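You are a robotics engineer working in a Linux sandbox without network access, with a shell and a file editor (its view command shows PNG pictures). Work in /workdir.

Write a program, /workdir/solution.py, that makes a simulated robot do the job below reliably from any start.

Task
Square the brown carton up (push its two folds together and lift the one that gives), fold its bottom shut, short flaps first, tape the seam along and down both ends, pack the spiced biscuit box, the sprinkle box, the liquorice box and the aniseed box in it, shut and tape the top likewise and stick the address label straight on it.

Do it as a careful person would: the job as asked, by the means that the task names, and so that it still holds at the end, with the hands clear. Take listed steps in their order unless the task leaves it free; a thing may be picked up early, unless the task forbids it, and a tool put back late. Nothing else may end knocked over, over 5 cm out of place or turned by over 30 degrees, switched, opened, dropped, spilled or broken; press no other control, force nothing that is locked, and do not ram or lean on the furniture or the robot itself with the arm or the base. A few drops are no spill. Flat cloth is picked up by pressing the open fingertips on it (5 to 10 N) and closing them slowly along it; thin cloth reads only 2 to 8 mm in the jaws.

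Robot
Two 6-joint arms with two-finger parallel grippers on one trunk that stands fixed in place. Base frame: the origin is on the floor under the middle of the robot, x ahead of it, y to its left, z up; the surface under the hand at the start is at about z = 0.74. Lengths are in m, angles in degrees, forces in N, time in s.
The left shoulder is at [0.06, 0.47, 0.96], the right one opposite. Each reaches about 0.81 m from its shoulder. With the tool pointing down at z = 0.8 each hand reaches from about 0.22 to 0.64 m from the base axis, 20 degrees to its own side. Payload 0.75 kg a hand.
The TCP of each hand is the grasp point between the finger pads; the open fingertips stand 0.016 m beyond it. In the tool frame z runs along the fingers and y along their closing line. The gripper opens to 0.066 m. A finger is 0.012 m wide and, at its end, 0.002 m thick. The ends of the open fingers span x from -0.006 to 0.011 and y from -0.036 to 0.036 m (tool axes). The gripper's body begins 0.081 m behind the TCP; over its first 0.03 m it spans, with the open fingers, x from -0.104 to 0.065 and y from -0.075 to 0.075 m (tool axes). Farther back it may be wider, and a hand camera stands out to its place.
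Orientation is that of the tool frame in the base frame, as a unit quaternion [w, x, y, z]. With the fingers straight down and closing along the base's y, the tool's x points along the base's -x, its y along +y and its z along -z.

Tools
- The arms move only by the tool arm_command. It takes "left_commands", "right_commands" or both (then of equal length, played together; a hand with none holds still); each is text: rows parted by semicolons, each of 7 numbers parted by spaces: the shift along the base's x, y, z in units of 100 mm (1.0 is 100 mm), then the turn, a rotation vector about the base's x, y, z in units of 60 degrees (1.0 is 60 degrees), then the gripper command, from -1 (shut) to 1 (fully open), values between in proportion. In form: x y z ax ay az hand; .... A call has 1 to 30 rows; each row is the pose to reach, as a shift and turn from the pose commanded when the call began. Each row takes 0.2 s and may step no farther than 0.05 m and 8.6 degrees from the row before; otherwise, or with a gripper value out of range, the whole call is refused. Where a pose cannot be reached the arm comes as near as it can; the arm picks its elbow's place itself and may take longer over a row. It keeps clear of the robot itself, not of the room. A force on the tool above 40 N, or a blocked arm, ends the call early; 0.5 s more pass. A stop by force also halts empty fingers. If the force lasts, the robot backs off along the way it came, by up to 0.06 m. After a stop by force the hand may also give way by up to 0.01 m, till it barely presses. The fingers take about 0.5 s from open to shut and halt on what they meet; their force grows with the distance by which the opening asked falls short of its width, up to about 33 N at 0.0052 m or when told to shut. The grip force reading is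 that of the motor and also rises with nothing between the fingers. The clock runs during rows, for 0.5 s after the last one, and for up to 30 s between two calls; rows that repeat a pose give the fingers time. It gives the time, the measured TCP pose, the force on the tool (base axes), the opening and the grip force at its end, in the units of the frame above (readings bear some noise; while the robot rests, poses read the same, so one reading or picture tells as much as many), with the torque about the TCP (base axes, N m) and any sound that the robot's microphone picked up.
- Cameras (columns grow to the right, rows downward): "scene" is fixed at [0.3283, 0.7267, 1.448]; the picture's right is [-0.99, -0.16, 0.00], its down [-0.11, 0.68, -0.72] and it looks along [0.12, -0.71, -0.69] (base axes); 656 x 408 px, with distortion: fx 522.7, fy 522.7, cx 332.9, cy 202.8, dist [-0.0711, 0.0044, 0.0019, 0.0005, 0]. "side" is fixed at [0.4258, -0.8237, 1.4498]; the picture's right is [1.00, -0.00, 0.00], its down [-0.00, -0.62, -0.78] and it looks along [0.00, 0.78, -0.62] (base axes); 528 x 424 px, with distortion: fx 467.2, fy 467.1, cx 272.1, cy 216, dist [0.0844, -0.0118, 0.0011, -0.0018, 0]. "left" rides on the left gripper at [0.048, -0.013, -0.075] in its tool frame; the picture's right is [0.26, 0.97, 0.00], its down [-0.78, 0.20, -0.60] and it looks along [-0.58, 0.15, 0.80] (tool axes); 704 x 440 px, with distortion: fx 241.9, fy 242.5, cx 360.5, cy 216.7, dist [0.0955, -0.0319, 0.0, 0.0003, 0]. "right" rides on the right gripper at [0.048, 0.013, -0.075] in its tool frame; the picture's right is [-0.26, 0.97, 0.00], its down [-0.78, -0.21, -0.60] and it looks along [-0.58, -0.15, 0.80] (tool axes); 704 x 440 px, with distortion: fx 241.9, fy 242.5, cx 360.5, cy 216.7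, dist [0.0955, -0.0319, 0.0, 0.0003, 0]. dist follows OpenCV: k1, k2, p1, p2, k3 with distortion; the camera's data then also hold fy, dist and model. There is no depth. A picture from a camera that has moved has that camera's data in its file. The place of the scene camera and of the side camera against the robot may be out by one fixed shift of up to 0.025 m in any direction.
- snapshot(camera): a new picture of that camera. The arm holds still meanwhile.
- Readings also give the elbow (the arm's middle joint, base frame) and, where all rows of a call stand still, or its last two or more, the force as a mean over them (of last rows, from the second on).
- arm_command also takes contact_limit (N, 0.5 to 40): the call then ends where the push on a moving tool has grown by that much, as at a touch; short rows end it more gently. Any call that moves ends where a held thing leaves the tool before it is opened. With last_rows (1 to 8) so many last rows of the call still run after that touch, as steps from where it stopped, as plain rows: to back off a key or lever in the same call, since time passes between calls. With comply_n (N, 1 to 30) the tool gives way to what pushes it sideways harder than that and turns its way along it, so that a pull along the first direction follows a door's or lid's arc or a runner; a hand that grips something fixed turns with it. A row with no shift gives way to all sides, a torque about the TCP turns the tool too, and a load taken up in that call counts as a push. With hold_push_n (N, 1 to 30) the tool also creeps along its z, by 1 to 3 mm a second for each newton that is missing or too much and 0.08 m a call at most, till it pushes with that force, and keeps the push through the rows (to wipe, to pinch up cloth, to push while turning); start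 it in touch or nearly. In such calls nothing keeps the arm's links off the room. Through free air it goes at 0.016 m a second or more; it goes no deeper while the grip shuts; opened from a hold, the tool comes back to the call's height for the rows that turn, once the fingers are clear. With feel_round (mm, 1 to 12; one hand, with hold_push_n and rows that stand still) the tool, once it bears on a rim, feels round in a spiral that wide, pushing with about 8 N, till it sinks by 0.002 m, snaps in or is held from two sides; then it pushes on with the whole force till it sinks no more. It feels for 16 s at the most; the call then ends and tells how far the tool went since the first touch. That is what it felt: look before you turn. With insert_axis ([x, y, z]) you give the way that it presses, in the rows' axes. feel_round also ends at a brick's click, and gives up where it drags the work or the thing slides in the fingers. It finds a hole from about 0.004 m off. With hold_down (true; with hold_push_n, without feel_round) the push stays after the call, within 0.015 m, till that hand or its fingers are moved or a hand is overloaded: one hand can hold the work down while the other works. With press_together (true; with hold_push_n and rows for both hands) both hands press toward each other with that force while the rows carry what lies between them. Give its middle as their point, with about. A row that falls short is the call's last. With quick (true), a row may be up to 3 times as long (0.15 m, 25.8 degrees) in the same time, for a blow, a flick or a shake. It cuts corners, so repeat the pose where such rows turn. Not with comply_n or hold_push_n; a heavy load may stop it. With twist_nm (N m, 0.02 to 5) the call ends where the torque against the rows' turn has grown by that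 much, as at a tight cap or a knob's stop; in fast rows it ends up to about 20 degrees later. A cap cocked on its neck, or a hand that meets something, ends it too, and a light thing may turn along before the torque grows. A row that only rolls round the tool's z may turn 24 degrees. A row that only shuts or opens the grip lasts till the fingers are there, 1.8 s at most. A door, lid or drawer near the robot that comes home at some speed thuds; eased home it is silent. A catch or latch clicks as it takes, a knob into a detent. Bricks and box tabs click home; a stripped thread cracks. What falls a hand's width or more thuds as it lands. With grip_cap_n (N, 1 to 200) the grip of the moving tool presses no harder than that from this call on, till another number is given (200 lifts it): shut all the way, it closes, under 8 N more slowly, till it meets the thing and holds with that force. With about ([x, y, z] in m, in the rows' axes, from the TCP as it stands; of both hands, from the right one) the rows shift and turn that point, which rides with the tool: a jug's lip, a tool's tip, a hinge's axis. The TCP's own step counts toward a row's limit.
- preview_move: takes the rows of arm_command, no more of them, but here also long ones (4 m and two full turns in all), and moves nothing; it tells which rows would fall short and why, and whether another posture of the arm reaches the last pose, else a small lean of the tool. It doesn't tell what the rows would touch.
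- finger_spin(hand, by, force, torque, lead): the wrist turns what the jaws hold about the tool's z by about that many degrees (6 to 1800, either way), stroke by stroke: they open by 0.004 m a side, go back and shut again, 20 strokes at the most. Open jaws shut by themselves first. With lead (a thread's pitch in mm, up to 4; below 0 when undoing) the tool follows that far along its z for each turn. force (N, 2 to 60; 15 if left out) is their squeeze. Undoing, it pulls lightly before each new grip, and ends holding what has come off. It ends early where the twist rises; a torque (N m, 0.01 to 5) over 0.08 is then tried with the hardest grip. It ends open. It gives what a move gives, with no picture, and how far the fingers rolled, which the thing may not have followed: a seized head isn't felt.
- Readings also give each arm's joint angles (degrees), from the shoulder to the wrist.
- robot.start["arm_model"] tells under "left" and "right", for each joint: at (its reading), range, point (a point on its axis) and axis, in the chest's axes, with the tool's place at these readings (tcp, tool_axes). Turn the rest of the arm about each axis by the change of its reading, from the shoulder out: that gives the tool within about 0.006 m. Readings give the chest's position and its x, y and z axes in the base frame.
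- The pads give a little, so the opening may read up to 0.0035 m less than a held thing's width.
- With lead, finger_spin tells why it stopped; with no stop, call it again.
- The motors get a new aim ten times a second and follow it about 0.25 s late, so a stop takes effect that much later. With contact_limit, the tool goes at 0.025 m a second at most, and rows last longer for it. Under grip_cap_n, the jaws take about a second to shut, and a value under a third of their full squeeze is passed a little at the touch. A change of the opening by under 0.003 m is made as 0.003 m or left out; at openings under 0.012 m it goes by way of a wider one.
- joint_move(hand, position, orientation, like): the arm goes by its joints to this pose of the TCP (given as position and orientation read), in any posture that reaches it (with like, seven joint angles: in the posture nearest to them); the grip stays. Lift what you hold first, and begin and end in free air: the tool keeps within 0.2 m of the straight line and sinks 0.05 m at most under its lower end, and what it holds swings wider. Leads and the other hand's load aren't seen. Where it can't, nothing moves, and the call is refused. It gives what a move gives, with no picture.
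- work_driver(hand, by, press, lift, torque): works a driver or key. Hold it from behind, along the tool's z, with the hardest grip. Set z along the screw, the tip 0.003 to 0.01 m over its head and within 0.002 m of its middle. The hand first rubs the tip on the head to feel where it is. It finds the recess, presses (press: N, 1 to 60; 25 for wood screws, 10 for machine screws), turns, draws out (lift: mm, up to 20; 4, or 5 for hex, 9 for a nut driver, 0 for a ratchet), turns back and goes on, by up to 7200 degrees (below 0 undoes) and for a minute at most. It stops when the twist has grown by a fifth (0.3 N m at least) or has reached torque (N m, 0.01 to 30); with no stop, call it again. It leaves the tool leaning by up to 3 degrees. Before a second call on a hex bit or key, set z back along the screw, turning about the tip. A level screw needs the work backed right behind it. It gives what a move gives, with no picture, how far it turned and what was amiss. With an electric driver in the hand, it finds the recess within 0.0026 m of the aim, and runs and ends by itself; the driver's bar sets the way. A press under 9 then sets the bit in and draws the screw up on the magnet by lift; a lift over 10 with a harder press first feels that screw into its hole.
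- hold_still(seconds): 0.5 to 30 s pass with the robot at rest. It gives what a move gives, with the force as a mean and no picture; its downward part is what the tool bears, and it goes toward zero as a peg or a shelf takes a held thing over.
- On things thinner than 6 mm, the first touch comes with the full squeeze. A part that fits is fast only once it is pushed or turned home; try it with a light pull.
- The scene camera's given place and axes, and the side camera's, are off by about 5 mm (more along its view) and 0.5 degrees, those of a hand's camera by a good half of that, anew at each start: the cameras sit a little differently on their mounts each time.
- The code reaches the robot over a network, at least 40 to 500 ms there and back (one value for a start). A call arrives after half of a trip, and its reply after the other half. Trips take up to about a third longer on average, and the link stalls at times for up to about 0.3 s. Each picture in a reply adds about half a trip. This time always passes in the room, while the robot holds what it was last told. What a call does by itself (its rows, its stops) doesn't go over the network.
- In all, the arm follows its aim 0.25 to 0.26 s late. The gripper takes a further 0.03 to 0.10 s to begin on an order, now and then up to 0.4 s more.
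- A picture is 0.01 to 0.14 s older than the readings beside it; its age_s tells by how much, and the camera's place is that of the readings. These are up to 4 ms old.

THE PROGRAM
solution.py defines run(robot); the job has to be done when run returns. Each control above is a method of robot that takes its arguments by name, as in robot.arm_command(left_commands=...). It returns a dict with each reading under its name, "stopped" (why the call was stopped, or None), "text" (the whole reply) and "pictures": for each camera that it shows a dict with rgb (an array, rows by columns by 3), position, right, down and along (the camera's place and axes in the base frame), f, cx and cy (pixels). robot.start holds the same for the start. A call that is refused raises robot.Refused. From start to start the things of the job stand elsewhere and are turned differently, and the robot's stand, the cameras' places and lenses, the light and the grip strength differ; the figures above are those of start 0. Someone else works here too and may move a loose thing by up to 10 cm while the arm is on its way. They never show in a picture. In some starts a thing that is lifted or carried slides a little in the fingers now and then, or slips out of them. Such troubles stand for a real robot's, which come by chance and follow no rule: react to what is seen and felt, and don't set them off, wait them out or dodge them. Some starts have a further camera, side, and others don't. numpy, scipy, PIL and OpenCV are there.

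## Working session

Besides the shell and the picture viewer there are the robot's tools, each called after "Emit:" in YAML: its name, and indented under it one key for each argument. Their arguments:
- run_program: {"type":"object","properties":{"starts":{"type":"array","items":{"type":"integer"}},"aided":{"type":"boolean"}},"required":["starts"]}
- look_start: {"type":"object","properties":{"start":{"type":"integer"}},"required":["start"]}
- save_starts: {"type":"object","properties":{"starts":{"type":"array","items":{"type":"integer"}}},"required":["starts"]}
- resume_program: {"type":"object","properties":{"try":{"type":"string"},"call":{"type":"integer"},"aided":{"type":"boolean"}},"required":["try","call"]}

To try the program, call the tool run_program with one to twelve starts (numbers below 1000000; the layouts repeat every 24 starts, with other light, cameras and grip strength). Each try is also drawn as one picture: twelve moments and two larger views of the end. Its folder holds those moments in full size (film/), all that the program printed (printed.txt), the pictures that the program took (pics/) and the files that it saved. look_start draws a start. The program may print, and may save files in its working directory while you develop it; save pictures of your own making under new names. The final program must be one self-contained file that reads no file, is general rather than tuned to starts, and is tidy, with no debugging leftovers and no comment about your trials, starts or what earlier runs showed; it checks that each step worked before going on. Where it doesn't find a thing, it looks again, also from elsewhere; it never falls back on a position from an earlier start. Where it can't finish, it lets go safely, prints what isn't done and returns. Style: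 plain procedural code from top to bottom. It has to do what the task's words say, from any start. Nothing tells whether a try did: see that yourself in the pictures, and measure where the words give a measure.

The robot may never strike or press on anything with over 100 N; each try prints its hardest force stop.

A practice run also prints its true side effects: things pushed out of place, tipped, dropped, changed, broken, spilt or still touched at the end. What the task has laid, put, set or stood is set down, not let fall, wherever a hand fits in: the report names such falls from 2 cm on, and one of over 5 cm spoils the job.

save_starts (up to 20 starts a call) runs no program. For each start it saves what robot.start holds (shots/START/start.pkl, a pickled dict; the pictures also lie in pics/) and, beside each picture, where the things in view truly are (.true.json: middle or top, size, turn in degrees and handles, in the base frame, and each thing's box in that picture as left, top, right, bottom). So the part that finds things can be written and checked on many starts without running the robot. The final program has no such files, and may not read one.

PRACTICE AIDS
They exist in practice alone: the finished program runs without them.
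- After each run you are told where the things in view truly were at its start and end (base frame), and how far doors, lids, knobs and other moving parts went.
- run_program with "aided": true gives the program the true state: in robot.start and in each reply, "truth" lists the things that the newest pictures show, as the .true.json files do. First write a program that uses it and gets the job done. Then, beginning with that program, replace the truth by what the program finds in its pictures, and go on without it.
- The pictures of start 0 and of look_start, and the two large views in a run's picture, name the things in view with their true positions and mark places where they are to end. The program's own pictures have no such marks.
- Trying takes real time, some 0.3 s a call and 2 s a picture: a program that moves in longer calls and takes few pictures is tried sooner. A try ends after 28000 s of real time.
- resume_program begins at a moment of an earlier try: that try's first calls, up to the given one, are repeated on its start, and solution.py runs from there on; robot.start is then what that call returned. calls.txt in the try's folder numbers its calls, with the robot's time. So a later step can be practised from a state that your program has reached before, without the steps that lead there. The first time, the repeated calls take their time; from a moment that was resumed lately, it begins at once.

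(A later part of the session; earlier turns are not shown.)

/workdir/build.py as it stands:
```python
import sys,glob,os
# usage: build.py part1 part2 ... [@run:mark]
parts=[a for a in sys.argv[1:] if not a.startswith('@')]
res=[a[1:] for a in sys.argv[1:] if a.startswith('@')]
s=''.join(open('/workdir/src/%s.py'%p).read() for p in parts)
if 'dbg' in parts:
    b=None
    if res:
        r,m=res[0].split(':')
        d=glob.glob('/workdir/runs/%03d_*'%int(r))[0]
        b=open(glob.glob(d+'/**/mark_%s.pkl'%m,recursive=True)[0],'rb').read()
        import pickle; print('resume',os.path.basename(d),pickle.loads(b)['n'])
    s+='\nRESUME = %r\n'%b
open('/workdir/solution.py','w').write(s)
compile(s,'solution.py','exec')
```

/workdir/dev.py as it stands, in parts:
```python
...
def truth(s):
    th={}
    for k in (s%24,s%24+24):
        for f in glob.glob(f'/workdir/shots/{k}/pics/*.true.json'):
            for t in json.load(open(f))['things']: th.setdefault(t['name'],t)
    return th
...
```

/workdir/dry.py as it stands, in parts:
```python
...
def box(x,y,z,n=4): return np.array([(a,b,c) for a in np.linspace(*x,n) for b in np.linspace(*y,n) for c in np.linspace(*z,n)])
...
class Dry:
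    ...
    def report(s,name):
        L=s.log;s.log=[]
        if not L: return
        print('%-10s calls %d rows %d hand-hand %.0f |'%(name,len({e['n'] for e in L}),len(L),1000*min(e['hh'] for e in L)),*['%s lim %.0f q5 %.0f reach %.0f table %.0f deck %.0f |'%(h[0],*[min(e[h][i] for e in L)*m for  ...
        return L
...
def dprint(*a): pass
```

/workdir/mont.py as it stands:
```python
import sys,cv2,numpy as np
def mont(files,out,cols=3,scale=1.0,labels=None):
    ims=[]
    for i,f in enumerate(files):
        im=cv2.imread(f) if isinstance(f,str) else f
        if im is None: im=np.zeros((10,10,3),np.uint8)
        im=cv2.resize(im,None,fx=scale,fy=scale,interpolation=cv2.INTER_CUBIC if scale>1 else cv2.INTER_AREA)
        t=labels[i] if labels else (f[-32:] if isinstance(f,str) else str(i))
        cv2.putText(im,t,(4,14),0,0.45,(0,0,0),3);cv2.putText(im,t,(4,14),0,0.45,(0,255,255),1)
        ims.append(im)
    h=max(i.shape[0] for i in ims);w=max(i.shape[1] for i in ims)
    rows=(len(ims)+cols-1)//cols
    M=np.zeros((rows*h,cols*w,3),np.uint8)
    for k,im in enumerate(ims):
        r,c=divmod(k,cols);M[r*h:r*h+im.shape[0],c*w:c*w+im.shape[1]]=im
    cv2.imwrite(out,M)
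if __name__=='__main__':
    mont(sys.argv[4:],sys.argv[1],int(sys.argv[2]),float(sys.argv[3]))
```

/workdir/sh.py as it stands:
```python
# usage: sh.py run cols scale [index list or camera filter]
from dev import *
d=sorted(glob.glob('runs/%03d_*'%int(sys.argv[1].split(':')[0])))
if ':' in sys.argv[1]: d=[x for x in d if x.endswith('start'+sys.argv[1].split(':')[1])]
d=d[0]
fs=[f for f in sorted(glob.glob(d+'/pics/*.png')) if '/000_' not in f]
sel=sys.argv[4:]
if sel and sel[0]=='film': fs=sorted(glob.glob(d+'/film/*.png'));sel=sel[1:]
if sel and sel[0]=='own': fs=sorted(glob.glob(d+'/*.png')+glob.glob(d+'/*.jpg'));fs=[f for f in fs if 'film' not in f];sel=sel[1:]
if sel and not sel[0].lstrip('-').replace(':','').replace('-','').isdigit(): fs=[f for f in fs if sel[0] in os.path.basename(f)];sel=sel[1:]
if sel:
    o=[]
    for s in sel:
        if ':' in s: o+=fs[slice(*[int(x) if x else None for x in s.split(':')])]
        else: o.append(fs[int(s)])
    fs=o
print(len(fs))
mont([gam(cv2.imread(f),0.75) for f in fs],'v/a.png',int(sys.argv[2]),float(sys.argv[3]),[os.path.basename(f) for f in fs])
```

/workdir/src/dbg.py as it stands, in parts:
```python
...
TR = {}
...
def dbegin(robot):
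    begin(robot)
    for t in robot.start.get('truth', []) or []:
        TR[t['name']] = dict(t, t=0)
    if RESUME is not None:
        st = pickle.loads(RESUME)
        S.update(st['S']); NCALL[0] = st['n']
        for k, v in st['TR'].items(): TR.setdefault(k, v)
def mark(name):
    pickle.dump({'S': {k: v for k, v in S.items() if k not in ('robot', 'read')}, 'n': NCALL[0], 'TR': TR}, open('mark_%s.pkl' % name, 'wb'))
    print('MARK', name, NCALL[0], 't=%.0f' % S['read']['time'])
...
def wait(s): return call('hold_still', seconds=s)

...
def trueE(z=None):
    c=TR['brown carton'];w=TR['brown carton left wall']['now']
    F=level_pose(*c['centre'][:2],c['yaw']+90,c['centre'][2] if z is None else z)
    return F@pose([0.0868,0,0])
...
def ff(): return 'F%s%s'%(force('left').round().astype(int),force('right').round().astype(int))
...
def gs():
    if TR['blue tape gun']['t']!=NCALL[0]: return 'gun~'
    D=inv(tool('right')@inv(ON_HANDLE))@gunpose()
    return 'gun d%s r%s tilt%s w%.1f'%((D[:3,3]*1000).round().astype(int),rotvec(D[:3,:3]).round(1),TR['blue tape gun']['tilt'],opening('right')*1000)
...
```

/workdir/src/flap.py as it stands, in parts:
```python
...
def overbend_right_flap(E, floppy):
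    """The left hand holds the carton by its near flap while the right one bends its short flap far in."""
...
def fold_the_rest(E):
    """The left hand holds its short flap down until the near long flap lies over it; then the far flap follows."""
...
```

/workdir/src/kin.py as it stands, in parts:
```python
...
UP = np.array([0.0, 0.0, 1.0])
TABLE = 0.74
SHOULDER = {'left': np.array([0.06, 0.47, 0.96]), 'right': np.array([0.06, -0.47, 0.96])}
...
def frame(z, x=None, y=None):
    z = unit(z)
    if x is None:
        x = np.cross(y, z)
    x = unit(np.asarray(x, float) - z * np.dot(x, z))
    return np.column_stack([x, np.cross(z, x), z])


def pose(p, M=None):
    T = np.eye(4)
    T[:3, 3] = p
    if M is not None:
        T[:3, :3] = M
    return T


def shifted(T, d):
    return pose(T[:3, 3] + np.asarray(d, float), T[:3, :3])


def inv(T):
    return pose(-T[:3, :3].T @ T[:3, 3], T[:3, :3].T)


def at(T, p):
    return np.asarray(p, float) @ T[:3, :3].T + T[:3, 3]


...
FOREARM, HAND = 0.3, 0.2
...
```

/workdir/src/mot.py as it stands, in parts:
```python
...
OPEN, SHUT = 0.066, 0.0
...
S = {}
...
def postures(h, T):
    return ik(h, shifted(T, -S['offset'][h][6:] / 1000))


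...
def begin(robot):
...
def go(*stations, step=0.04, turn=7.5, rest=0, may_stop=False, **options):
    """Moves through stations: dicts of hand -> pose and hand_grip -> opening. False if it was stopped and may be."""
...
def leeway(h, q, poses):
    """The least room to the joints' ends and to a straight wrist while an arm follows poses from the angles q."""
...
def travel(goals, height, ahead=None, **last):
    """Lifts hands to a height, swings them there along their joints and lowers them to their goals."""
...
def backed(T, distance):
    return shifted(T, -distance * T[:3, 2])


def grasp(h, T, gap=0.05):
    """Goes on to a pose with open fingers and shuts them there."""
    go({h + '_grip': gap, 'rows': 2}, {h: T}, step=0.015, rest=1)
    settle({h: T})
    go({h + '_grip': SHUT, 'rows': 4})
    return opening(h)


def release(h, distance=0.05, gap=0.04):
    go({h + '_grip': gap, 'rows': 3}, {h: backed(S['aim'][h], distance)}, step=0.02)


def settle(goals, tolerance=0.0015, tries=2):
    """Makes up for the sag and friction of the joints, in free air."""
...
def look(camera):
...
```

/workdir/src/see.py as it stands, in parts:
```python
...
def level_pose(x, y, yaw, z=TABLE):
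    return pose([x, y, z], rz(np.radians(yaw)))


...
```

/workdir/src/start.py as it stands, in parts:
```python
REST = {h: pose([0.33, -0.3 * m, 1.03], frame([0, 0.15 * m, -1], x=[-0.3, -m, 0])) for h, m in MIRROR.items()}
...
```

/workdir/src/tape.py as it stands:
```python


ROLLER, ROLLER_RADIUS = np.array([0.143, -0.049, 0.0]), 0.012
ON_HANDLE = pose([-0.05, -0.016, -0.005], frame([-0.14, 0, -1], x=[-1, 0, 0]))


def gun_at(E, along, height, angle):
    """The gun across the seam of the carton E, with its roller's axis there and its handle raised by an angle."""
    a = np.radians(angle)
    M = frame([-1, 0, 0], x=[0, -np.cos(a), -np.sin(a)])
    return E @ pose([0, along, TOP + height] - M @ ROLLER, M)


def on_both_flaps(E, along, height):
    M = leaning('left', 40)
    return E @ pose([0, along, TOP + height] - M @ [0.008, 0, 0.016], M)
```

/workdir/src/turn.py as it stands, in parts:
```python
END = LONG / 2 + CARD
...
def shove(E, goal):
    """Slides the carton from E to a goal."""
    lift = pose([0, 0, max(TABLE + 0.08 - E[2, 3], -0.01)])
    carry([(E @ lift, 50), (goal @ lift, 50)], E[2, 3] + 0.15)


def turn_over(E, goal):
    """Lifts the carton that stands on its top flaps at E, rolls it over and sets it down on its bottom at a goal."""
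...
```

View /workdir/v/a.png

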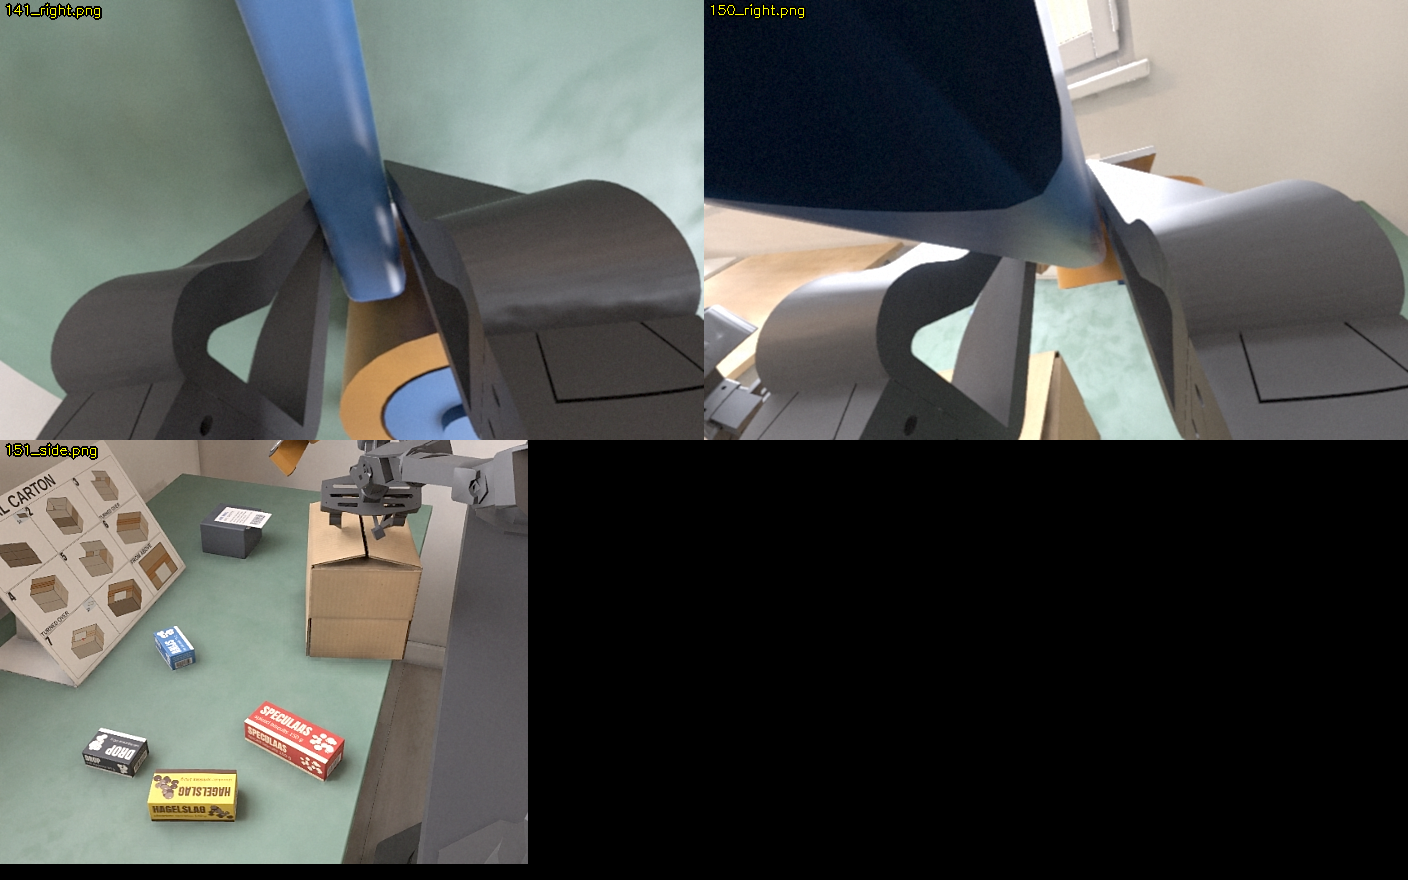

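```bash
cd /workdir; ls runs | tr '\n' ' '; ls v; for r in runs/00*; do echo $r $(ls $r/pics 2>/dev/null | grep -c png); done
```

```text
003_start9 004_start8 005_start8 006_start2 007_start2 008_start10 009_start10 009_start3 010_start10 011_start10 012_start10 013_start10 014_start10 015_start10 016_start18 017_start18 018_start10 018_start18 018_start3 019_start18 020_start18 021_start18 022_start18 023_start18 024_start18 025_start18 026_start18 027_start18 028_start18 029_start18 030_start18 031_start18 032_start18 033_start18 034_start18 035_start18 036_start18 037_start18 038_start18 039_start18 040_start18 041_start18 042_start18 043_start18 044_start18 045_start18 046_start18 047_start18 048_start18 049_start18 050_start18 051_start18 052_start18 053_start18 054_start18 055_start18 056_start18 057_start18 058_start18 059_start18 060_start18 061_start18 062_start18 a.png
b.png
cal10.pkl
cal18.pkl
cal3.pkl
runs/003_start9 4
runs/004_start8 5
runs/005_start8 16
runs/006_start2 14
runs/007_start2 10
runs/008_start10 10
runs/009_start10 4
runs/009_start3 4
```

```bash
cd /workdir; python3 sh.py 5 3 0.66
```

```text
12
```

View /workdir/v/a.png

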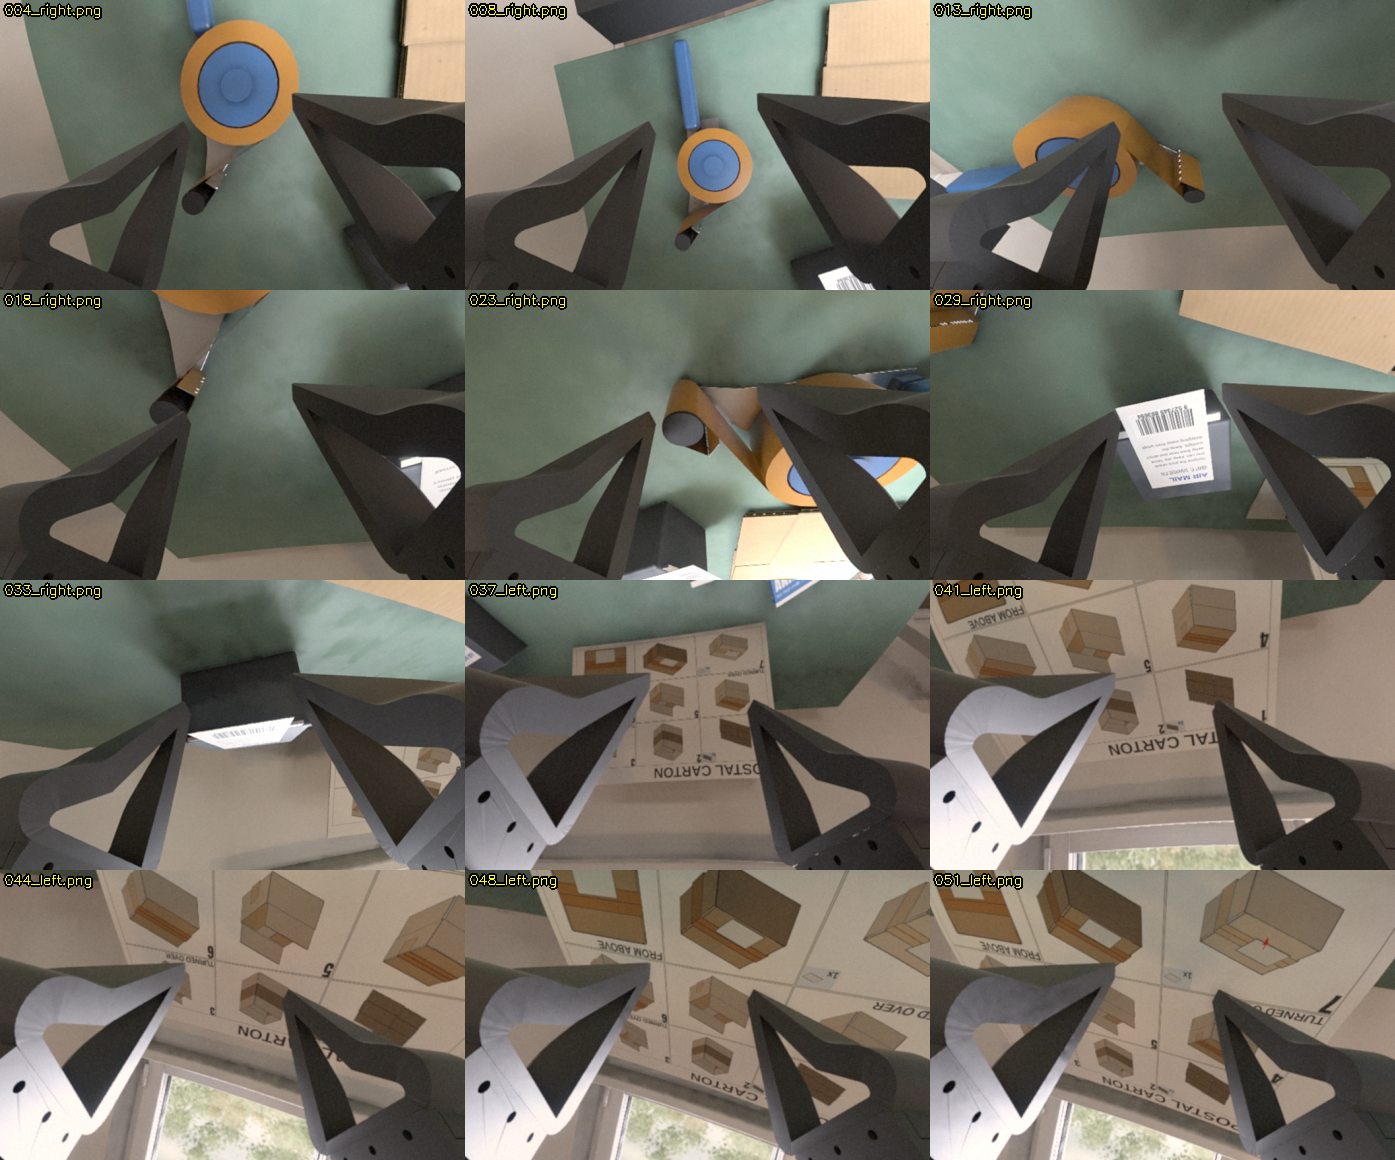

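```bash
cd /workdir; cat > src/e3.py <<'EOF'
def lying():
    g=TR['blue tape gun'];c=np.array(g['centre']);d=c-np.array(g['handles'][0])
    return level_pose(c[0],c[1],np.degrees(np.arctan2(d[1],d[0])-np.arctan2(0.0175,0.0935)),0.769)
def run(robot):
    global ON_HANDLE
    dbegin(robot)
    print(TR['blue tape gun'])
    first=True
    for X,Z,b in [(-0.05,0.012,8),(-0.05,0.003,8),(-0.045,-0.008,15),(-0.04,0.008,25),(-0.04,-0.002,25),(-0.04,-0.008,25),(-0.04,0.002,40),(-0.04,-0.008,40)]:
        ON_HANDLE=pose([X,-0.016,Z],frame([np.sin(np.radians(b)),0,-np.cos(np.radians(b))],x=[-1,0,0]))
        H=lying()@ON_HANDLE
        if first: travel({'right':backed(H,0.06)},0.95,right_grip=0.05)
        else: go({'right':backed(H,0.04)})
        first=False
        w=grasp('right',H);print(X,Z,b,gs(),S['read']['right_finger_force'],ff())
        go({'right':shifted(H,0.06*UP)},step=0.01,rest=2);a=gs()
        wait(3);print('   ',a,'|',gs(),ff(),S['read']['right_ft_torque'])
        go({'right':H},step=0.01,rest=2)
        release('right',0.04,0.05)
EOF
python3 build.py kin cam mot see dbg start sq stand flap turn tape e3 @62:placed
```

```text
resume 062_start18 101
```

Emit:
resume_program:
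  try: "062_start18"
  call: 101
  aided: true

```text
start 18: the program ran to its end; ended at 368 s after 65 calls; force stops 0; side effects: none; picture: runs/063_start18/film.png
truly, at the start (base frame, m): brown carton middle [0.45, 0.035, 0.742], turned -90.0 degrees; spiced biscuit box middle [0.371, 0.256, 0.76], turned 163.0 degrees; brown carton inside top [0.405, 0.035, 0.828], turned -90.0 degrees; sprinkle box middle [0.468, 0.392, 0.76], turned 17.0 degrees; liquorice box middle [0.609, 0.355, 0.755], turned 0.0 degrees; aniseed box middle [0.637, 0.107, 0.756], turned -41.0 degrees; address label middle [0.665, -0.32, 0.815], turned -90.0 degrees; brown carton front bottom flap middle [0.356, 0.035, 0.742], turned to 0.0 degrees (shut 90.0, open 0.0); brown carton back bottom flap middle [0.356, -0.135, 0.752], turned to 0.0 degrees (shut 90.0, open 0.0); brown carton left bottom flap middle [0.36, 0.07, 0.749], turned to 0.0 degrees (shut 90.0, open 0.0); brown carton right bottom flap middle [0.36, -0.17, 0.745], turned to -0.0 degrees (shut 90.0, open 0.0); brown carton back wall middle [0.45, -0.135, 0.752], turned to 178.0 degrees (shut 90.0, open 0.0); brown carton left wall middle [0.45, 0.07, 0.749], turned to 2.0 degrees (shut 90.0, open 0.0); brown carton right wall middle [0.45, -0.17, 0.745], turned to 2.0 degrees (shut 90.0, open 0.0); brown carton left top flap middle [0.54, 0.07, 0.749], turned to 0.0 degrees (shut 90.0, open 0.0); brown carton front top flap middle [0.544, 0.035, 0.742], turned to 0.0 degrees (shut 90.0, open 0.0)
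truly, at the end (base frame, m): brown carton middle [0.274, -0.123, 0.876], turned -74.0 degrees; spiced biscuit box middle [0.371, 0.256, 0.76], turned 163.0 degrees; sprinkle box middle [0.468, 0.392, 0.76], turned 17.0 degrees; liquorice box middle [0.609, 0.355, 0.755], turned 0.0 degrees; aniseed box middle [0.639, 0.107, 0.756], turned -42.0 degrees; address label middle [0.665, -0.32, 0.815], turned -90.0 degrees; blue tape gun middle [0.452, -0.379, 0.769], turned -10.0 degrees; brown carton right top flap middle [0.39, -0.217, 0.787], turned to 0.0 degrees (shut 90.0, open 0.0); brown carton right wall middle [0.391, -0.217, 0.876], turned to 89.8 degrees (shut 90.0, open 0.0); brown carton right bottom flap middle [0.379, -0.175, 0.925], turned to 87.2 degrees (shut 90.0, open 0.0); brown carton front top flap middle [0.275, -0.122, 0.783], turned to 1.2 degrees (shut 90.0, open 0.0); brown carton back top flap middle [0.442, -0.076, 0.783], turned to -0.4 degrees (shut 90.0, open 0.0); label feeder middle [0.691, -0.32, 0.777], turned -90.0 degrees; brown carton left wall middle [0.325, 0.018, 0.876], turned to 89.8 degrees (shut 90.0, open 0.0); brown carton back wall middle [0.441, -0.076, 0.876], turned to 90.2 degrees (shut 90.0, open 0.0); brown carton front bottom flap middle [0.303, -0.115, 0.958], turned to 44.0 degrees (shut 90.0, open 0.0)
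truly, parts that move: brown carton front bottom flap turns from 90 (shut) to 0 (open) degrees: 0 at the start, 0 to 44.4 on the way, 44 at the end; brown carton back bottom flap turns from 90 (shut) to 0 (open) degrees: 0 at the start, 0 to 48.2 on the way, 47.5 at the end; brown carton left bottom flap turns from 90 (shut) to 0 (open) degrees: 0 at the start, 0 to 87.8 on the way, 86.9 at the end; brown carton right bottom flap turns from 90 (shut) to 0 (open) degrees: -0 at the start, -0 to 88 on the way, 87.2 at the end; brown carton back wall turns from 90 (shut) to 0 (open) degrees: 178 at the start, 90.2 to 178 on the way, 90.2 at the end; brown carton left wall turns from 90 (shut) to 0 (open) degrees: 2 at the start, 2 to 89.8 on the way, 89.8 at the end; brown carton right wall turns from 90 (shut) to 0 (open) degrees: 2 at the start, 2 to 89.8 on the way, 89.8 at the end; brown carton left top flap turns from 90 (shut) to 0 (open) degrees: 0 at the start, 0 to 0 on the way, -0 at the end
{'name': 'blue tape gun', 'centre': [0.459, -0.393, 0.769], 'size': [0.307, 0.125, 0.058], 'yaw': -10.0, 'tilt': 0, 'foot_top_z': [0.74, 0.798], 'handles': [[0.364, -0.394, 0.769]], 't': 0}
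-0.05 0.012 8 gun d[-1  2  0] r[-0.   0.  -1.2] tilt0 w21.6 33.2 F[ 2 -2  0][-4  0  0]
    gun d[ -4   3 -14] r[-2.8 14.5  0.4] tilt16 w21.6 | gun d[ -4   3 -14] r[-2.9 15.1  0.5] tilt17 w21.6 F[ 1 -2 -1][ 0 -1 -7] [-0.04, 0.2, -0.02]
-0.05 0.003 8 gun d[-1  2  0] r[-0.   0.1 -0.1] tilt0 w21.6 33.0 F[1 0 1][-4  0  2]
    gun d[  0   3 -13] r[-2.6 13.6  0.6] tilt16 w21.6 | gun d[  0   3 -14] r[-2.8 14.7  0.6] tilt16 w21.6 F[1 0 0][-1  0 -7] [-0.06, 0.17, -0.08]
-0.045 -0.008 15 gun d[-2  3  1] r[ 0.  -0.2 -0.2] tilt0 w22.0 32.9 F[ 1  0 -1][-2 -1  0]
    gun d[  2   4 -13] r[-3.1 15.7  0.9] tilt17 w22.0 | gun d[  2   3 -13] r[-3.1 15.9  0.8] tilt18 w22.0 F[1 0 0][ 0  0 -6] [-0.07, 0.12, -0.02]
-0.04 0.008 25 gun d[-1  3  0] r[ 0.  -0.  -0.3] tilt0 w21.6 32.5 F[ 0 -1 -2][-3 -1  2]
    gun d[-1  3 -7] r[-1.9  9.7  0.6] tilt11 w21.6 | gun d[-1  3 -7] r[-1.8  9.7  0. ] tilt11 w21.6 F[1 0 0][ 0  0 -8] [-0.01, 0.25, -0.04]
-0.04 -0.002 25 gun d[1 3 2] r[ 0.1 -0.6 -0.4] tilt0 w22.0 33.3 F[0 0 0][3 1 0]
    gun d[ 4  3 -8] r[-2.3 11.9  0.4] tilt14 w22.0 | gun d[ 5  3 -7] r[-2.3 12.2  0.4] tilt14 w22.0 F[0 0 0][ 0 -1 -8] [0.01, 0.26, 0.0]
-0.04 -0.008 25 gun d[1 3 0] r[ 0.  -0.  -0.8] tilt0 w22.0 32.8 F[0 0 0][ 3  1 -1]
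    gun d[ 4  3 -6] r[-1.8  9.1  1. ] tilt10 w22.0 | gun d[ 4  3 -6] r[-1.7  9.2  0.3] tilt10 w22.0 F[ 0 -1  1][ 0  1 -7] [0.04, 0.24, 0.0]
-0.04 0.002 40 gun d[-1  1 -1] r[ 0. -0. -1.] tilt0 w21.6 32.8 F[0 0 0][-3  0  3]
    gun d[-1  3 -2] r[-0.3  1.8 -0. ] tilt3 w21.6 | gun d[-1  2 -2] r[-0.4  2.  -0.1] tilt3 w21.6 F[ 0 -1  0][ 1  1 -8] [-0.08, 0.22, -0.05]
-0.04 -0.008 40 gun d[ 0  4 -1] r[-0.   0.1  2.4] tilt0 w22.0 32.7 F[-1  0  0][2 1 4]
    gun d[-1  3  0] r[ 0.1 -0.5  2.1] tilt1 w22.0 | gun d[ 0  3 -1] r[ 0.1 -0.4  2. ] tilt1 w22.0 F[0 0 0][ 2  1 -8] [-0.04, 0.22, -0.11]
```

```bash
cd /workdir; cat > t2.py <<'EOF'
PARTS='kin cam mot see start sq stand flap turn tape'.split()
exec(open('dry.py').read())
R=Dry();begin(R)
import itertools
def handle(b,flip): return pose([-0.04,-0.016,-0.006],frame([np.sin(np.radians(b)),0,-np.cos(np.radians(b))],x=[1 if flip else -1,0,0]))
e=END+ROLLER_RADIUS
def score(way):
    best=(-9,None,None)
    for q in postures('right',way[0]):
        l=leeway('right',q,way)
        if l>best[0]: best=(l,q,min(0.604-np.linalg.norm(T[:3,3]-T[:3,2]*HAND-SHOULDER['right']) for T in way))
    return best
full=[(-e-0.015,-0.045,95),(-e,-0.045,95),(-e,0.012,95),(-0.06,0.012,95),(0.05,0.012,70),(e,0.012,46),(e,-0.045,44),(e,-0.045,60)]
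air=[(-e-0.015,-0.045,100),(-e,-0.045,100),(-e,0.012,100),(-0.06,0.012,100),(0.05,0.012,100),(e+0.06,0.012,100),(e+0.04,-0.045,100)]
for flip in (0,1):
    H=handle(40,flip)
    print('flip',flip)
    ok=[]
    for s in range(24):
        g=truth=None
    for x,y,yaw in [(0.35,-0.3,0),(0.35,-0.52,0),(0.35,-0.4,-27),(0.54,-0.3,0),(0.54,-0.52,-27),(0.45,-0.4,-10),(0.45,-0.3,4),(0.45,-0.52,-27)]:
        T=level_pose(x,y,yaw,0.769)@H
        print((x,y,yaw),[q.round() for q in postures('right',T)])
    for name,P in (('full',full),('air',air)):
        res=[]
        for x,y,yaw in itertools.product((0.33,0.38,0.43,0.48),(-0.2,-0.15,-0.1,-0.05),range(-30,121,15)):
            r=[score([gun_at(level_pose(x,y,yaw,TABLE+z),*p)@H for p in P]) for z in (0.1365,0.0525)]
            if min(r[0][0],r[1][0])>3: res.append((x,y,yaw,round(r[0][0]),round(r[1][0]),round(1000*min(r[0][2],r[1][2]))))
        print(name,res)
EOF
time python3 t2.py; python3 - <<'EOF'
import sys;sys.path.insert(0,'/workdir')
from dev import *
for s in range(24):
    t=truth(s);g=t.get('blue tape gun');c=t['brown carton'];l=t.get('address label')
    print(s,g and (g['centre'][:2],g['yaw']),c['centre'][:2],c['yaw']+90,l and (l['centre'][:2],l['yaw']))
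EOF
```

```text
flip 0
(0.35, -0.3, 0) [array([  52.,   22.,  153., -123.,   37.,  173.]), array([ 52.,  22., 153.,  57., -37.,  -7.])]
(0.35, -0.52, 0) [array([-29.,  22., 164., -26., -45.,  -4.])]
(0.35, -0.4, -27) [array([  45.,   22.,  154., -104.,   39.,  174.]), array([ 45.,  22., 154.,  76., -39.,  -6.])]
(0.54, -0.3, 0) [array([  26.,   32.,  121., -119.,   19.,  141.]), array([ 26.,  32., 121.,  61., -19., -39.])]
(0.54, -0.52, -27) [array([   2.,   30.,  126., -123.,   22.,  148.]), array([  2.,  30., 126.,  57., -22., -32.])]
(0.45, -0.4, -10) [array([  21.,   24.,  144., -140.,   31.,  168.]), array([ 21.,  24., 144.,  40., -31., -12.])]
(0.45, -0.3, 4) [array([  33.,   26.,  139., -138.,   27.,  163.]), array([ 33.,  26., 139.,  42., -27., -17.])]
(0.45, -0.52, -27) [array([   3.,   24.,  145., -141.,   31.,  169.]), array([  3.,  24., 145.,  39., -31., -11.])]
full []
air [(0.33, -0.2, -30, 27, 25, 47), (0.33, -0.2, -15, 30, 20, 80), (0.33, -0.2, 0, 20, 15, 116), (0.33, -0.2, 75, 28, 30, 71), (0.33, -0.2, 90, 30, 30, 24), (0.33, -0.15, -30, 25, 30, 7), (0.33, -0.15, -15, 30, 26, 40), (0.33, -0.15, 0, 30, 24, 76), (0.33, -0.15, 75, 24, 24, 62), (0.33, -0.15, 90, 30, 30, 11), (0.33, -0.1, 0, 30, 30, 35), (0.33, -0.1, 15, 20, 8, 74), (0.33, -0.1, 75, 19, 20, 49), (0.33, -0.05, 15, 28, 14, 32), (0.33, -0.05, 75, 15, 18, 32), (0.38, -0.2, -30, 30, 28, 28), (0.38, -0.2, -15, 30, 25, 63), (0.38, -0.2, 0, 13, 9, 101), (0.38, -0.2, 60, 15, 17, 81), (0.38, -0.2, 75, 30, 30, 29), (0.38, -0.15, -15, 30, 30, 24), (0.38, -0.15, 0, 30, 16, 62), (0.38, -0.15, 60, 8, 13, 76), (0.38, -0.15, 75, 30, 30, 20), (0.38, -0.1, 0, 30, 24, 22), (0.38, -0.1, 15, 8, 6, 63), (0.38, -0.1, 75, 25, 26, 8), (0.38, -0.05, 15, 25, 10, 22), (0.43, -0.2, -30, 26, 30, 4), (0.43, -0.2, -15, 30,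 27, 42), (0.43, -0.2, 0, 8, 6, 82), (0.43, -0.2, 60, 24, 23, 39), (0.43, -0.15, -15, 25, 30, 4), (0.43, -0.15, 0, 27, 11, 44), (0.43, -0.15, 60, 17, 19, 34), (0.43, -0.1, 0, 27, 19, 5), (0.43, -0.1, 60, 11, 16, 25), (0.43, -0.05, 15, 19, 9, 7), (0.43, -0.05, 60, 6, 11, 11), (0.48, -0.2, -15, 30, 22, 17), (0.48, -0.2, 45, 5, 12, 53), (0.48, -0.15, 0, 25, 9, 23)]
flip 1
(0.35, -0.3, 0) [array([  52.,   22.,  153., -123.,   37.,   -7.]), array([ 52.,  22., 153.,  57., -37., 173.])]
(0.35, -0.52, 0) [array([-29.,  22., 164., 154.,  45.,  -4.])]
(0.35, -0.4, -27) [array([  45.,   22.,  154., -104.,   39.,   -6.]), array([ 45.,  22., 154.,  76., -39., 174.])]
(0.54, -0.3, 0) [array([  26.,   32.,  121., -119.,   19.,  -39.]), array([ 26.,  32., 121.,  61., -19., 141.])]
(0.54, -0.52, -27) [array([   2.,   30.,  126., -123.,   22.,  -32.]), array([  2.,  30., 126.,  57., -22., 148.])]
(0.45, -0.4, -10) [array([  21.,   24.,  144., -140.,   31.,  -12.]), array([ 21.,  24., 144.,  40., -31., 168.])]
(0.45, -0.3, 4) [array([  33.,   26.,  139., -138.,   27.,  -17.]), array([ 33.,  26., 139.,  42., -27., 163.])]
(0.45, -0.52, -27) [array([   3.,   24.,  145., -141.,   31.,  -11.]), array([  3.,  24., 145.,  39., -31., 169.])]
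full [(0.33, -0.2, 15, 21, 11, 8), (0.33, -0.2, 30, 30, 23, 72), (0.33, -0.2, 45, 30, 22, 141), (0.33, -0.2, 60, 30, 20, 136), (0.33, -0.2, 75, 30, 20, 88), (0.33, -0.2, 90, 28, 17, 43), (0.33, -0.15, 30, 30, 15, 26), (0.33, -0.15, 45, 30, 21, 97), (0.33, -0.15, 60, 30, 21, 129), (0.33, -0.15, 75, 30, 18, 78), (0.33, -0.1, 45, 30, 21, 52), (0.33, -0.1, 60, 30, 20, 116), (0.33, -0.1, 75, 30, 18, 64), (0.33, -0.05, 45, 23, 19, 7), (0.33, -0.05, 60, 30, 22, 86), (0.33, -0.05, 75, 30, 20, 46), (0.38, -0.2, 15, 20, 11, 2), (0.38, -0.2, 30, 30, 21, 71), (0.38, -0.2, 45, 30, 20, 145), (0.38, -0.2, 60, 30, 20, 96), (0.38, -0.2, 75, 30, 14, 46), (0.38, -0.15, 30, 30, 18, 26), (0.38, -0.15, 45, 30, 21, 101), (0.38, -0.15, 60, 30, 19, 89), (0.38, -0.15, 75, 30, 15, 37), (0.38, -0.1, 45, 30, 22, 56), (0.38, -0.1, 60, 30, 20, 78), (0.38, -0.1, 75, 30, 17, 24), (0.38, -0.05, 45, 25, 22, 10), (0.38, -0.05, 60, 30, 23, 62), (0.38, -0.05, 75, 29, 18, 7), (0.43, -0.2, 30, 30, 21, 66), (0.43, -0.2, 45, 30, 21, 107), (0.43, -0.2, 60, 30, 17, 54), (0.43, -0.15, 30, 28, 21, 21), (0.43, -0.15, 45, 30, 21, 100), (0.43, -0.15, 60, 30, 19, 48), (0.43, -0.1, 45, 30, 24, 55), (0.43, -0.1, 60, 30, 21, 37), (0.43, -0.05, 45, 25, 22, 10), (0.43, -0.05, 60, 30, 24, 23), (0.48, -0.2, 30, 30, 22, 57), (0.48, -0.2, 45, 30, 20, 65), (0.48, -0.2, 60, 30, 15, 11), (0.48, -0.15, 30, 26, 22, 12), (0.48, -0.15, 45, 30, 23, 60), (0.48, -0.15, 60, 27, 18, 6), (0.48, -0.1, 45, 30, 25, 50), (0.48, -0.05, 45, 22, 20, 5)]
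air [(0.33, -0.2, -30, 27, 25, 47), (0.33, -0.2, -15, 30, 20, 80), (0.33, -0.2, 0, 30, 15, 116), (0.33, -0.2, 15, 30, 17, 153), (0.33, -0.2, 30, 30, 19, 189), (0.33, -0.2, 45, 27, 12, 175), (0.33, -0.2, 60, 27, 11, 123), (0.33, -0.2, 75, 30, 30, 71), (0.33, -0.2, 90, 30, 30, 24), (0.33, -0.15, -30, 25, 30, 7), (0.33, -0.15, -15, 30, 26, 40), (0.33, -0.15, 0, 30, 24, 76), (0.33, -0.15, 15, 27, 8, 115), (0.33, -0.15, 30, 30, 19, 153), (0.33, -0.15, 45, 28, 15, 171), (0.33, -0.15, 60, 24, 7, 117), (0.33, -0.15, 75, 30, 24, 62), (0.33, -0.15, 90, 30, 30, 11), (0.33, -0.1, 0, 30, 30, 35), (0.33, -0.1, 15, 26, 8, 74), (0.33, -0.1, 30, 28, 14, 114), (0.33, -0.1, 45, 30, 18, 151), (0.33, -0.1, 60, 24, 7, 106), (0.33, -0.1, 75, 30, 20, 49), (0.33, -0.05, 15, 28, 14, 32), (0.33, -0.05, 30, 24, 9, 73), (0.33, -0.05, 45, 30, 20, 112), (0.33, -0.05, 60, 25, 10, 91), (0.33, -0.05, 75, 30, 18, 32), (0.38, -0.2, -30, 30, 28, 28), (0.38, -0.2, -15, 30, 25, 63), (0.38, -0.2, 0, 28, 9, 101), (0.38, -0.2, 15, 30, 16, 140), (0.38, -0.2, 30, 30, 18, 176), (0.38, -0.2, 45, 24, 7, 136), (0.38, -0.2, 60, 30, 17, 81), (0.38, -0.2, 75, 30, 30, 29), (0.38, -0.15, -15, 30, 30, 24), (0.38, -0.15, 0, 30, 16, 62), (0.38, -0.15, 15, 25, 8, 102), (0.38, -0.15, 30, 30, 18, 141), (0.38, -0.15, 45, 25, 10, 133), (0.38, -0.15, 60, 27, 13, 76), (0.38, -0.15, 75, 30, 30, 20), (0.38, -0.1, 0, 30, 24, 22), (0.38, -0.1, 15, 24, 6, 63), (0.38, -0.1, 30, 29, 17, 103), (0.38, -0.1, 45, 27, 14, 124), (0.38, -0.1, 60, 25, 11, 66), (0.38, -0.1, 75, 30, 26, 8), (0.38, -0.05, 15, 25, 10, 22), (0.38, -0.05, 30, 26, 13, 63), (0.38, -0.05, 45, 30, 18, 101), (0.38, -0.05, 60, 26, 12, 52), (0.43, -0.2, -30, 26, 30, 4), (0.43, -0.2, -15, 30, 27, 42), (0.43, -0.2, 0, 25, 6, 82), (0.43, -0.2, 15, 29, 17, 121), (0.43, -0.2, 30, 28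, 15, 152), (0.43, -0.2, 45, 24, 8, 96), (0.43, -0.2, 60, 30, 23, 39), (0.43, -0.15, -15, 25, 30, 4), (0.43, -0.15, 0, 27, 11, 44), (0.43, -0.15, 15, 25, 10, 85), (0.43, -0.15, 30, 30, 19, 123), (0.43, -0.15, 45, 25, 9, 92), (0.43, -0.15, 60, 30, 19, 34), (0.43, -0.1, 0, 27, 19, 5), (0.43, -0.1, 15, 24, 7, 47), (0.43, -0.1, 30, 30, 20, 87), (0.43, -0.1, 45, 27, 12, 84), (0.43, -0.1, 60, 29, 16, 25), (0.43, -0.05, 15, 24, 9, 7), (0.43, -0.05, 30, 30, 17, 48), (0.43, -0.05, 45, 30, 17, 71), (0.43, -0.05, 60, 29, 16, 11), (0.48, -0.2, -15, 30, 22, 17), (0.48, -0.2, 0, 24, 6, 59), (0.48, -0.2, 15, 30, 19, 99), (0.48, -0.2, 30, 27, 13, 112), (0.48, -0.2, 45, 26, 13, 53), (0.48, -0.15, 0, 25, 9, 23), (0.48, -0.15, 15, 27, 13, 64), (0.48, -0.15, 30, 30, 18, 102), (0.48, -0.15, 45, 26, 12, 50), (0.48, -0.1, 15, 25, 10, 27), (0.48, -0.1, 30, 30, 23, 67), (0.48, -0.1, 45, 28, 14, 43), (0.48, -0.05, 30, 30, 21, 29), (0.48, -0.05, 45, 30, 18, 31)]
0 None [0.339, -0.108] 2.0 ([0.635, -0.374], -123.0)
1 ([0.412, -0.384], 1.0) [0.443, -0.025] 0.0 ([0.705, -0.366], -78.0)
2 ([0.409, -0.493], -10.0) [0.4, -0.065] 0.0 ([0.615, -0.42], -90.0)
3 ([0.414, -0.456], 4.0) [0.4, -0.06] 2.0 ([0.663, -0.327], -79.0)
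4 ([0.366, -0.365], -1.0) [0.35, 0.015] 24.0 ([0.588, -0.298], -98.0)
5 None [0.377, -0.022] 8.0 ([0.596, -0.334], -103.0)
6 None [0.322, 0.048] -8.0 ([0.606, -0.348], -110.0)
7 ([0.541, -0.518], -12.0) [0.496, -0.112] -5.0 ([0.771, -0.378], -94.0)
8 ([0.358, -0.486], -3.0) [0.391, -0.021] -11.0 ([0.581, -0.33], -74.0)
9 ([0.409, -0.343], -10.0) [0.4, 0.085] 0.0 ([0.615, -0.27], -90.0)
10 ([0.409, -0.343], -10.0) [0.4, 0.085] 0.0 ([0.615, -0.27], -90.0)
11 ([0.444, -0.3], -10.0) [0.362, 0.106] 9.0 ([0.676, -0.27], -86.0)
12 ([0.35, -0.4], -14.0) [0.286, -0.036] 0.0 ([0.641, -0.363], -111.0)
13 ([0.378, -0.461], -27.0) [0.38, -0.07] 10.0 ([0.627, -0.367], -111.0)
14 ([0.407, -0.356], -11.0) [0.371, 0.051] -4.0 ([0.629, -0.337], -78.0)
15 ([0.396, -0.373], -10.0) [0.405, 0.013] 13.0 ([0.713, -0.361], -97.0)
16 None [0.353, 0.138] 3.0 ([0.683, -0.199], -123.0)
17 None [0.462, -0.078] 1.0 ([0.665, -0.37], -90.0)
18 None [0.45, 0.035] 0.0 ([0.665, -0.32], -90.0)
19 None [0.413, -0.062] 15.0 ([0.725, -0.326], -117.0)
20 None [0.333, -0.134] 16.0 ([0.648, -0.446], -110.0)
21 None [0.315, 0.009] -9.0 ([0.673, -0.388], -75.0)
22 ([0.409, -0.343], -10.0) [0.4, 0.085] 0.0 ([0.615, -0.27], -90.0)
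23 ([0.359, -0.493], -10.0) [0.365, -0.104] -11.0 ([0.565, -0.42], -90.0)
real	0m8.802s
user	0m7.820s
sys	0m0.122s
```

```bash
cd /workdir; sed -i 's/^ON_HANDLE = .*/ON_HANDLE = pose([-0.04, -0.016, -0.006], frame([0.616, 0, -0.788], x=[1, 0, 0]))/' src/tape.py
cat > src/e3.py <<'EOF'
def lying():
    g=TR['blue tape gun'];c=np.array(g['centre']);d=c-np.array(g['handles'][0])
    return level_pose(c[0],c[1],np.degrees(np.arctan2(d[1],d[0])-np.arctan2(0.0175,0.0935)),0.769)
e=END+ROLLER_RADIUS
P=[(-e-0.015,-0.045,95),(-e,-0.045,95),(-e,0.012,95),(-0.06,0.012,95),(0.05,0.012,70),(e,0.012,46),(e,-0.045,44),(e,-0.045,60)]
def part1(E,G):
    H=G@ON_HANDLE
    travel({'right':shifted(H,0.06*UP)},0.95,right_grip=0.05)
    print(grasp('right',H));gp();look('right')
    go({'right':shifted(H,0.06*UP)},step=0.01,rest=2);gp()
    way=[gun_at(E,*p)@ON_HANDLE for p in P]
    travel({'left':on_both_flaps(E,0.02,0.08)},1.03,left_grip=OPEN)
    settle({'left':on_both_flaps(E,0.02,0.08)})
    go({'left':on_both_flaps(E,0.02,-0.012)},step=0.012,rest=2);dprint('press')
    travel({'right':gun_at(E,-e-0.03,0.02,95)@ON_HANDLE},1.12,{'right':way});gp();look('right');look('side');look('left');look('scene')
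    return way
def gp():
    if TR: print(gs(),ff())
def run(robot):
    dbegin(robot)
    shove(trueE(TABLE+0.1365),level_pose(0.39,-0.11,45,TABLE+0.1365));dprint('shoved')
    travel(REST,1.03)
    E=trueE(TABLE+0.1365);S['E']=E;print(E[:3,3]);mark('placed')
    part1(E,lying());mark('gun')
EOF
cat > t.py <<'EOF'
PARTS='kin cam mot see start sq stand flap turn tape e3'.split()
exec(open('dry.py').read())
TR={};look=lambda c:0
def gcloud(T): return at(T@inv(ON_HANDLE),np.vstack([box((-0.153,-0.02),(-0.027,-0.005),(-0.016,0.016)),box((-0.02,0.155),(-0.06,0.06),(-0.029,0.029))]))
for st in [(0.39,-0.11,45),(0.37,-0.1,38)]:
  R=Dry();begin(R)
  try:
    print(st)
    travel(REST,1.05);R.report('rest')
    E=level_pose(*st,TABLE+0.1365)
    try:
        overbend_right_flap(E,True);R.report('over');fold_the_rest(E);R.report('fold')
    except RuntimeError as x: print(x);R.report('fail')
    travel(REST,1.05)
    shove(level_pose(0.357,-0.099,16,TABLE+0.1365),E);travel(REST,1.03);R.report('shove')
    way=part1(E,level_pose(0.459,-0.393,-10,0.769));L=R.report('gun');print(S['q']['right'])
    for l in L[-45::3]:
        g=gcloud(l['right'][6]);print(l['right'][5].round(),l['right'][6][:3,3],g.min(0),g.max(0),round(l['right'][6][2,:3]@ON_HANDLE[2,:3],2))
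    for k,T in enumerate(way):
        if k==4: travel({'left':shifted(REST['left'],[0.05,0.15,0])},1.0)
        go({'right':T})
    R.report('tape');travel(REST,1.1);R.report('rest')
    Pk=level_pose(0.36,0.06,0,TABLE+0.0525)
    turn_over(E,Pk);R.report('turn');travel(REST,1.0);R.report('rest')
    shove(Pk,level_pose(*st,TABLE+0.0525));R.report('shove');travel(REST,1.0);R.report('rest')
  except RuntimeError as x: print(x);R.report('fail')
EOF
python3 t.py
```

```text
(0.39, -0.11, 45)
rest       calls 1 rows 14 hand-hand 158 | l lim 29 q5 79 reach 65 table 348 deck 161 | r lim 33 q5 79 reach 95 table 348 deck 161 |
DRY: right unreachable/jump call 2 row 16 [ 0.517 -0.216  1.025] [  20.   40.   34.   25.  113. -106.] None
a move was cut short: out of reach
fail       calls 1 rows 16 hand-hand 140 | l lim 42 q5 56 reach 69 table 319 deck 176 | r lim 13 q5 84 reach 11 table 336 deck 192 |
shove      calls 8 rows 72 hand-hand 149 | l lim 41 q5 12 reach 67 table 149 deck 47 | r lim 11 q5 58 reach 12 table 134 deck 169 |
0.003
gun        calls 11 rows 107 hand-hand 152 | l lim 31 q5 39 reach 33 table 201 deck 120 | r lim 30 q5 18 reach 109 table 24 deck 80 |
[ 13.781   6.531  83.497  36.53   49.742 -42.583]
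[  21.    9.  142. -104.   19.  -50.] [ 0.419 -0.4    0.829] [ 0.305 -0.475  0.807] [ 0.623 -0.328  0.865] 1.0
[  21.    9.  142. -104.   19.  -50.] [ 0.419 -0.4    0.829] [ 0.305 -0.475  0.807] [ 0.623 -0.328  0.865] 1.0
[  21.    9.  142. -104.   19.  -50.] [ 0.419 -0.4    0.829] [ 0.305 -0.475  0.807] [ 0.623 -0.328  0.865] 1.0
[  21.    9.  142. -104.   19.  -50.] [ 0.419 -0.4    0.829] [ 0.305 -0.475  0.807] [ 0.623 -0.328  0.865] 1.0
[  21.    9.  142. -104.   19.  -50.] [ 0.419 -0.4    0.829] [ 0.305 -0.475  0.807] [ 0.623 -0.328  0.865] 1.0
[ 21.   1. 140. -78.  18. -78.] [ 0.421 -0.399  0.869] [ 0.308 -0.473  0.846] [ 0.626 -0.327  0.907] 1.0
[  21.  -15.  130.  -33.   35. -127.] [ 0.42  -0.399  0.981] [ 0.306 -0.474  0.958] [ 0.625 -0.328  1.018] 1.0
[  21.  -20.  113.  -22.   55. -142.] [ 0.418 -0.4    1.092] [ 0.305 -0.475  1.069] [ 0.623 -0.328  1.13 ] 1.0
[  20.  -17.  103.  -15.   61. -135.] [ 0.432 -0.383  1.125] [ 0.321 -0.49   1.082] [ 0.641 -0.313  1.173] 0.98
[  19.  -13.   98.   -7.   60. -119.] [ 0.449 -0.357  1.125] [ 0.345 -0.498  1.044] [ 0.656 -0.291  1.184] 0.87
[  18.   -9.   95.    2.   58. -103.] [ 0.467 -0.332  1.124] [ 0.375 -0.485  1.002] [ 0.662 -0.257  1.193] 0.7
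[ 17.  -5.  91.  10.  56. -88.] [ 0.486 -0.309  1.124] [ 0.411 -0.45   0.962] [ 0.658 -0.238  1.214] 0.5
[ 16.  -1.  88.  18.  54. -72.] [ 0.507 -0.289  1.124] [ 0.451 -0.422  0.934] [ 0.645 -0.228  1.23 ] 0.29
[ 15.   3.  85.  27.  52. -57.] [ 0.528 -0.271  1.126] [ 0.475 -0.383  0.925] [ 0.628 -0.232  1.24 ] 0.11
[ 14.   7.  82.  35.  50. -41.] [ 0.551 -0.257  1.132] [ 0.484 -0.334  0.932] [ 0.619 -0.198  1.246] 0.0
tape       calls 9 rows 44 hand-hand 46 | l lim 31 q5 39 reach 46 table 201 deck 120 | r lim 40 q5 35 reach 67 table 257 deck 147 |
rest       calls 1 rows 20 hand-hand 281 | l lim 30 q5 78 reach 139 table 345 deck 159 | r lim 33 q5 62 reach 95 table 332 deck 175 |
turn       calls 8 rows 96 hand-hand 205 | l lim 21 q5 2 reach 201 table 41 deck -30 | r lim 4 q5 50 reach 12 table 47 deck 134 |
rest       calls 2 rows 33 hand-hand 317 | l lim 37 q5 0 reach 198 table 82 deck 133 | r lim 28 q5 52 reach 193 table 88 deck 136 |
DRY: left unreachable/jump call 46 row 10 [0.323 0.02  0.84 ] [ 58.  24. 114.  47.   1. -48.] [  61.   25.  111.  135.   -3. -133.]
a move was cut short: out of reach
fail       calls 5 rows 34 hand-hand 154 | l lim 45 q5 2 reach 198 table 98 deck 69 | r lim 30 q5 32 reach 113 table 105 deck 133 |
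(0.37, -0.1, 38)
rest       calls 1 rows 14 hand-hand 158 | l lim 29 q5 79 reach 65 table 348 deck 161 | r lim 33 q5 79 reach 95 table 348 deck 161 |
over       calls 11 rows 109 hand-hand 54 | l lim 42 q5 43 reach 100 table 272 deck 130 | r lim 16 q5 68 reach 14 table 205 deck 168 |
DRY: right unreachable/jump call 19 row 14 [ 0.399 -0.192  0.977] [ 26.  45.  51.  40. 125. -75.] None
a move was cut short: out of reach
fail       calls 7 rows 63 hand-hand 100 | l lim 47 q5 19 reach 102 table 192 deck 96 | r lim 1 q5 87 reach 35 table 216 deck 172 |
a place is out of reach of the right arm
```

```bash
cd /workdir; python3 build.py kin cam mot see dbg start sq stand flap turn tape e3 @62:placed
```

```text
resume 062_start18 101
```

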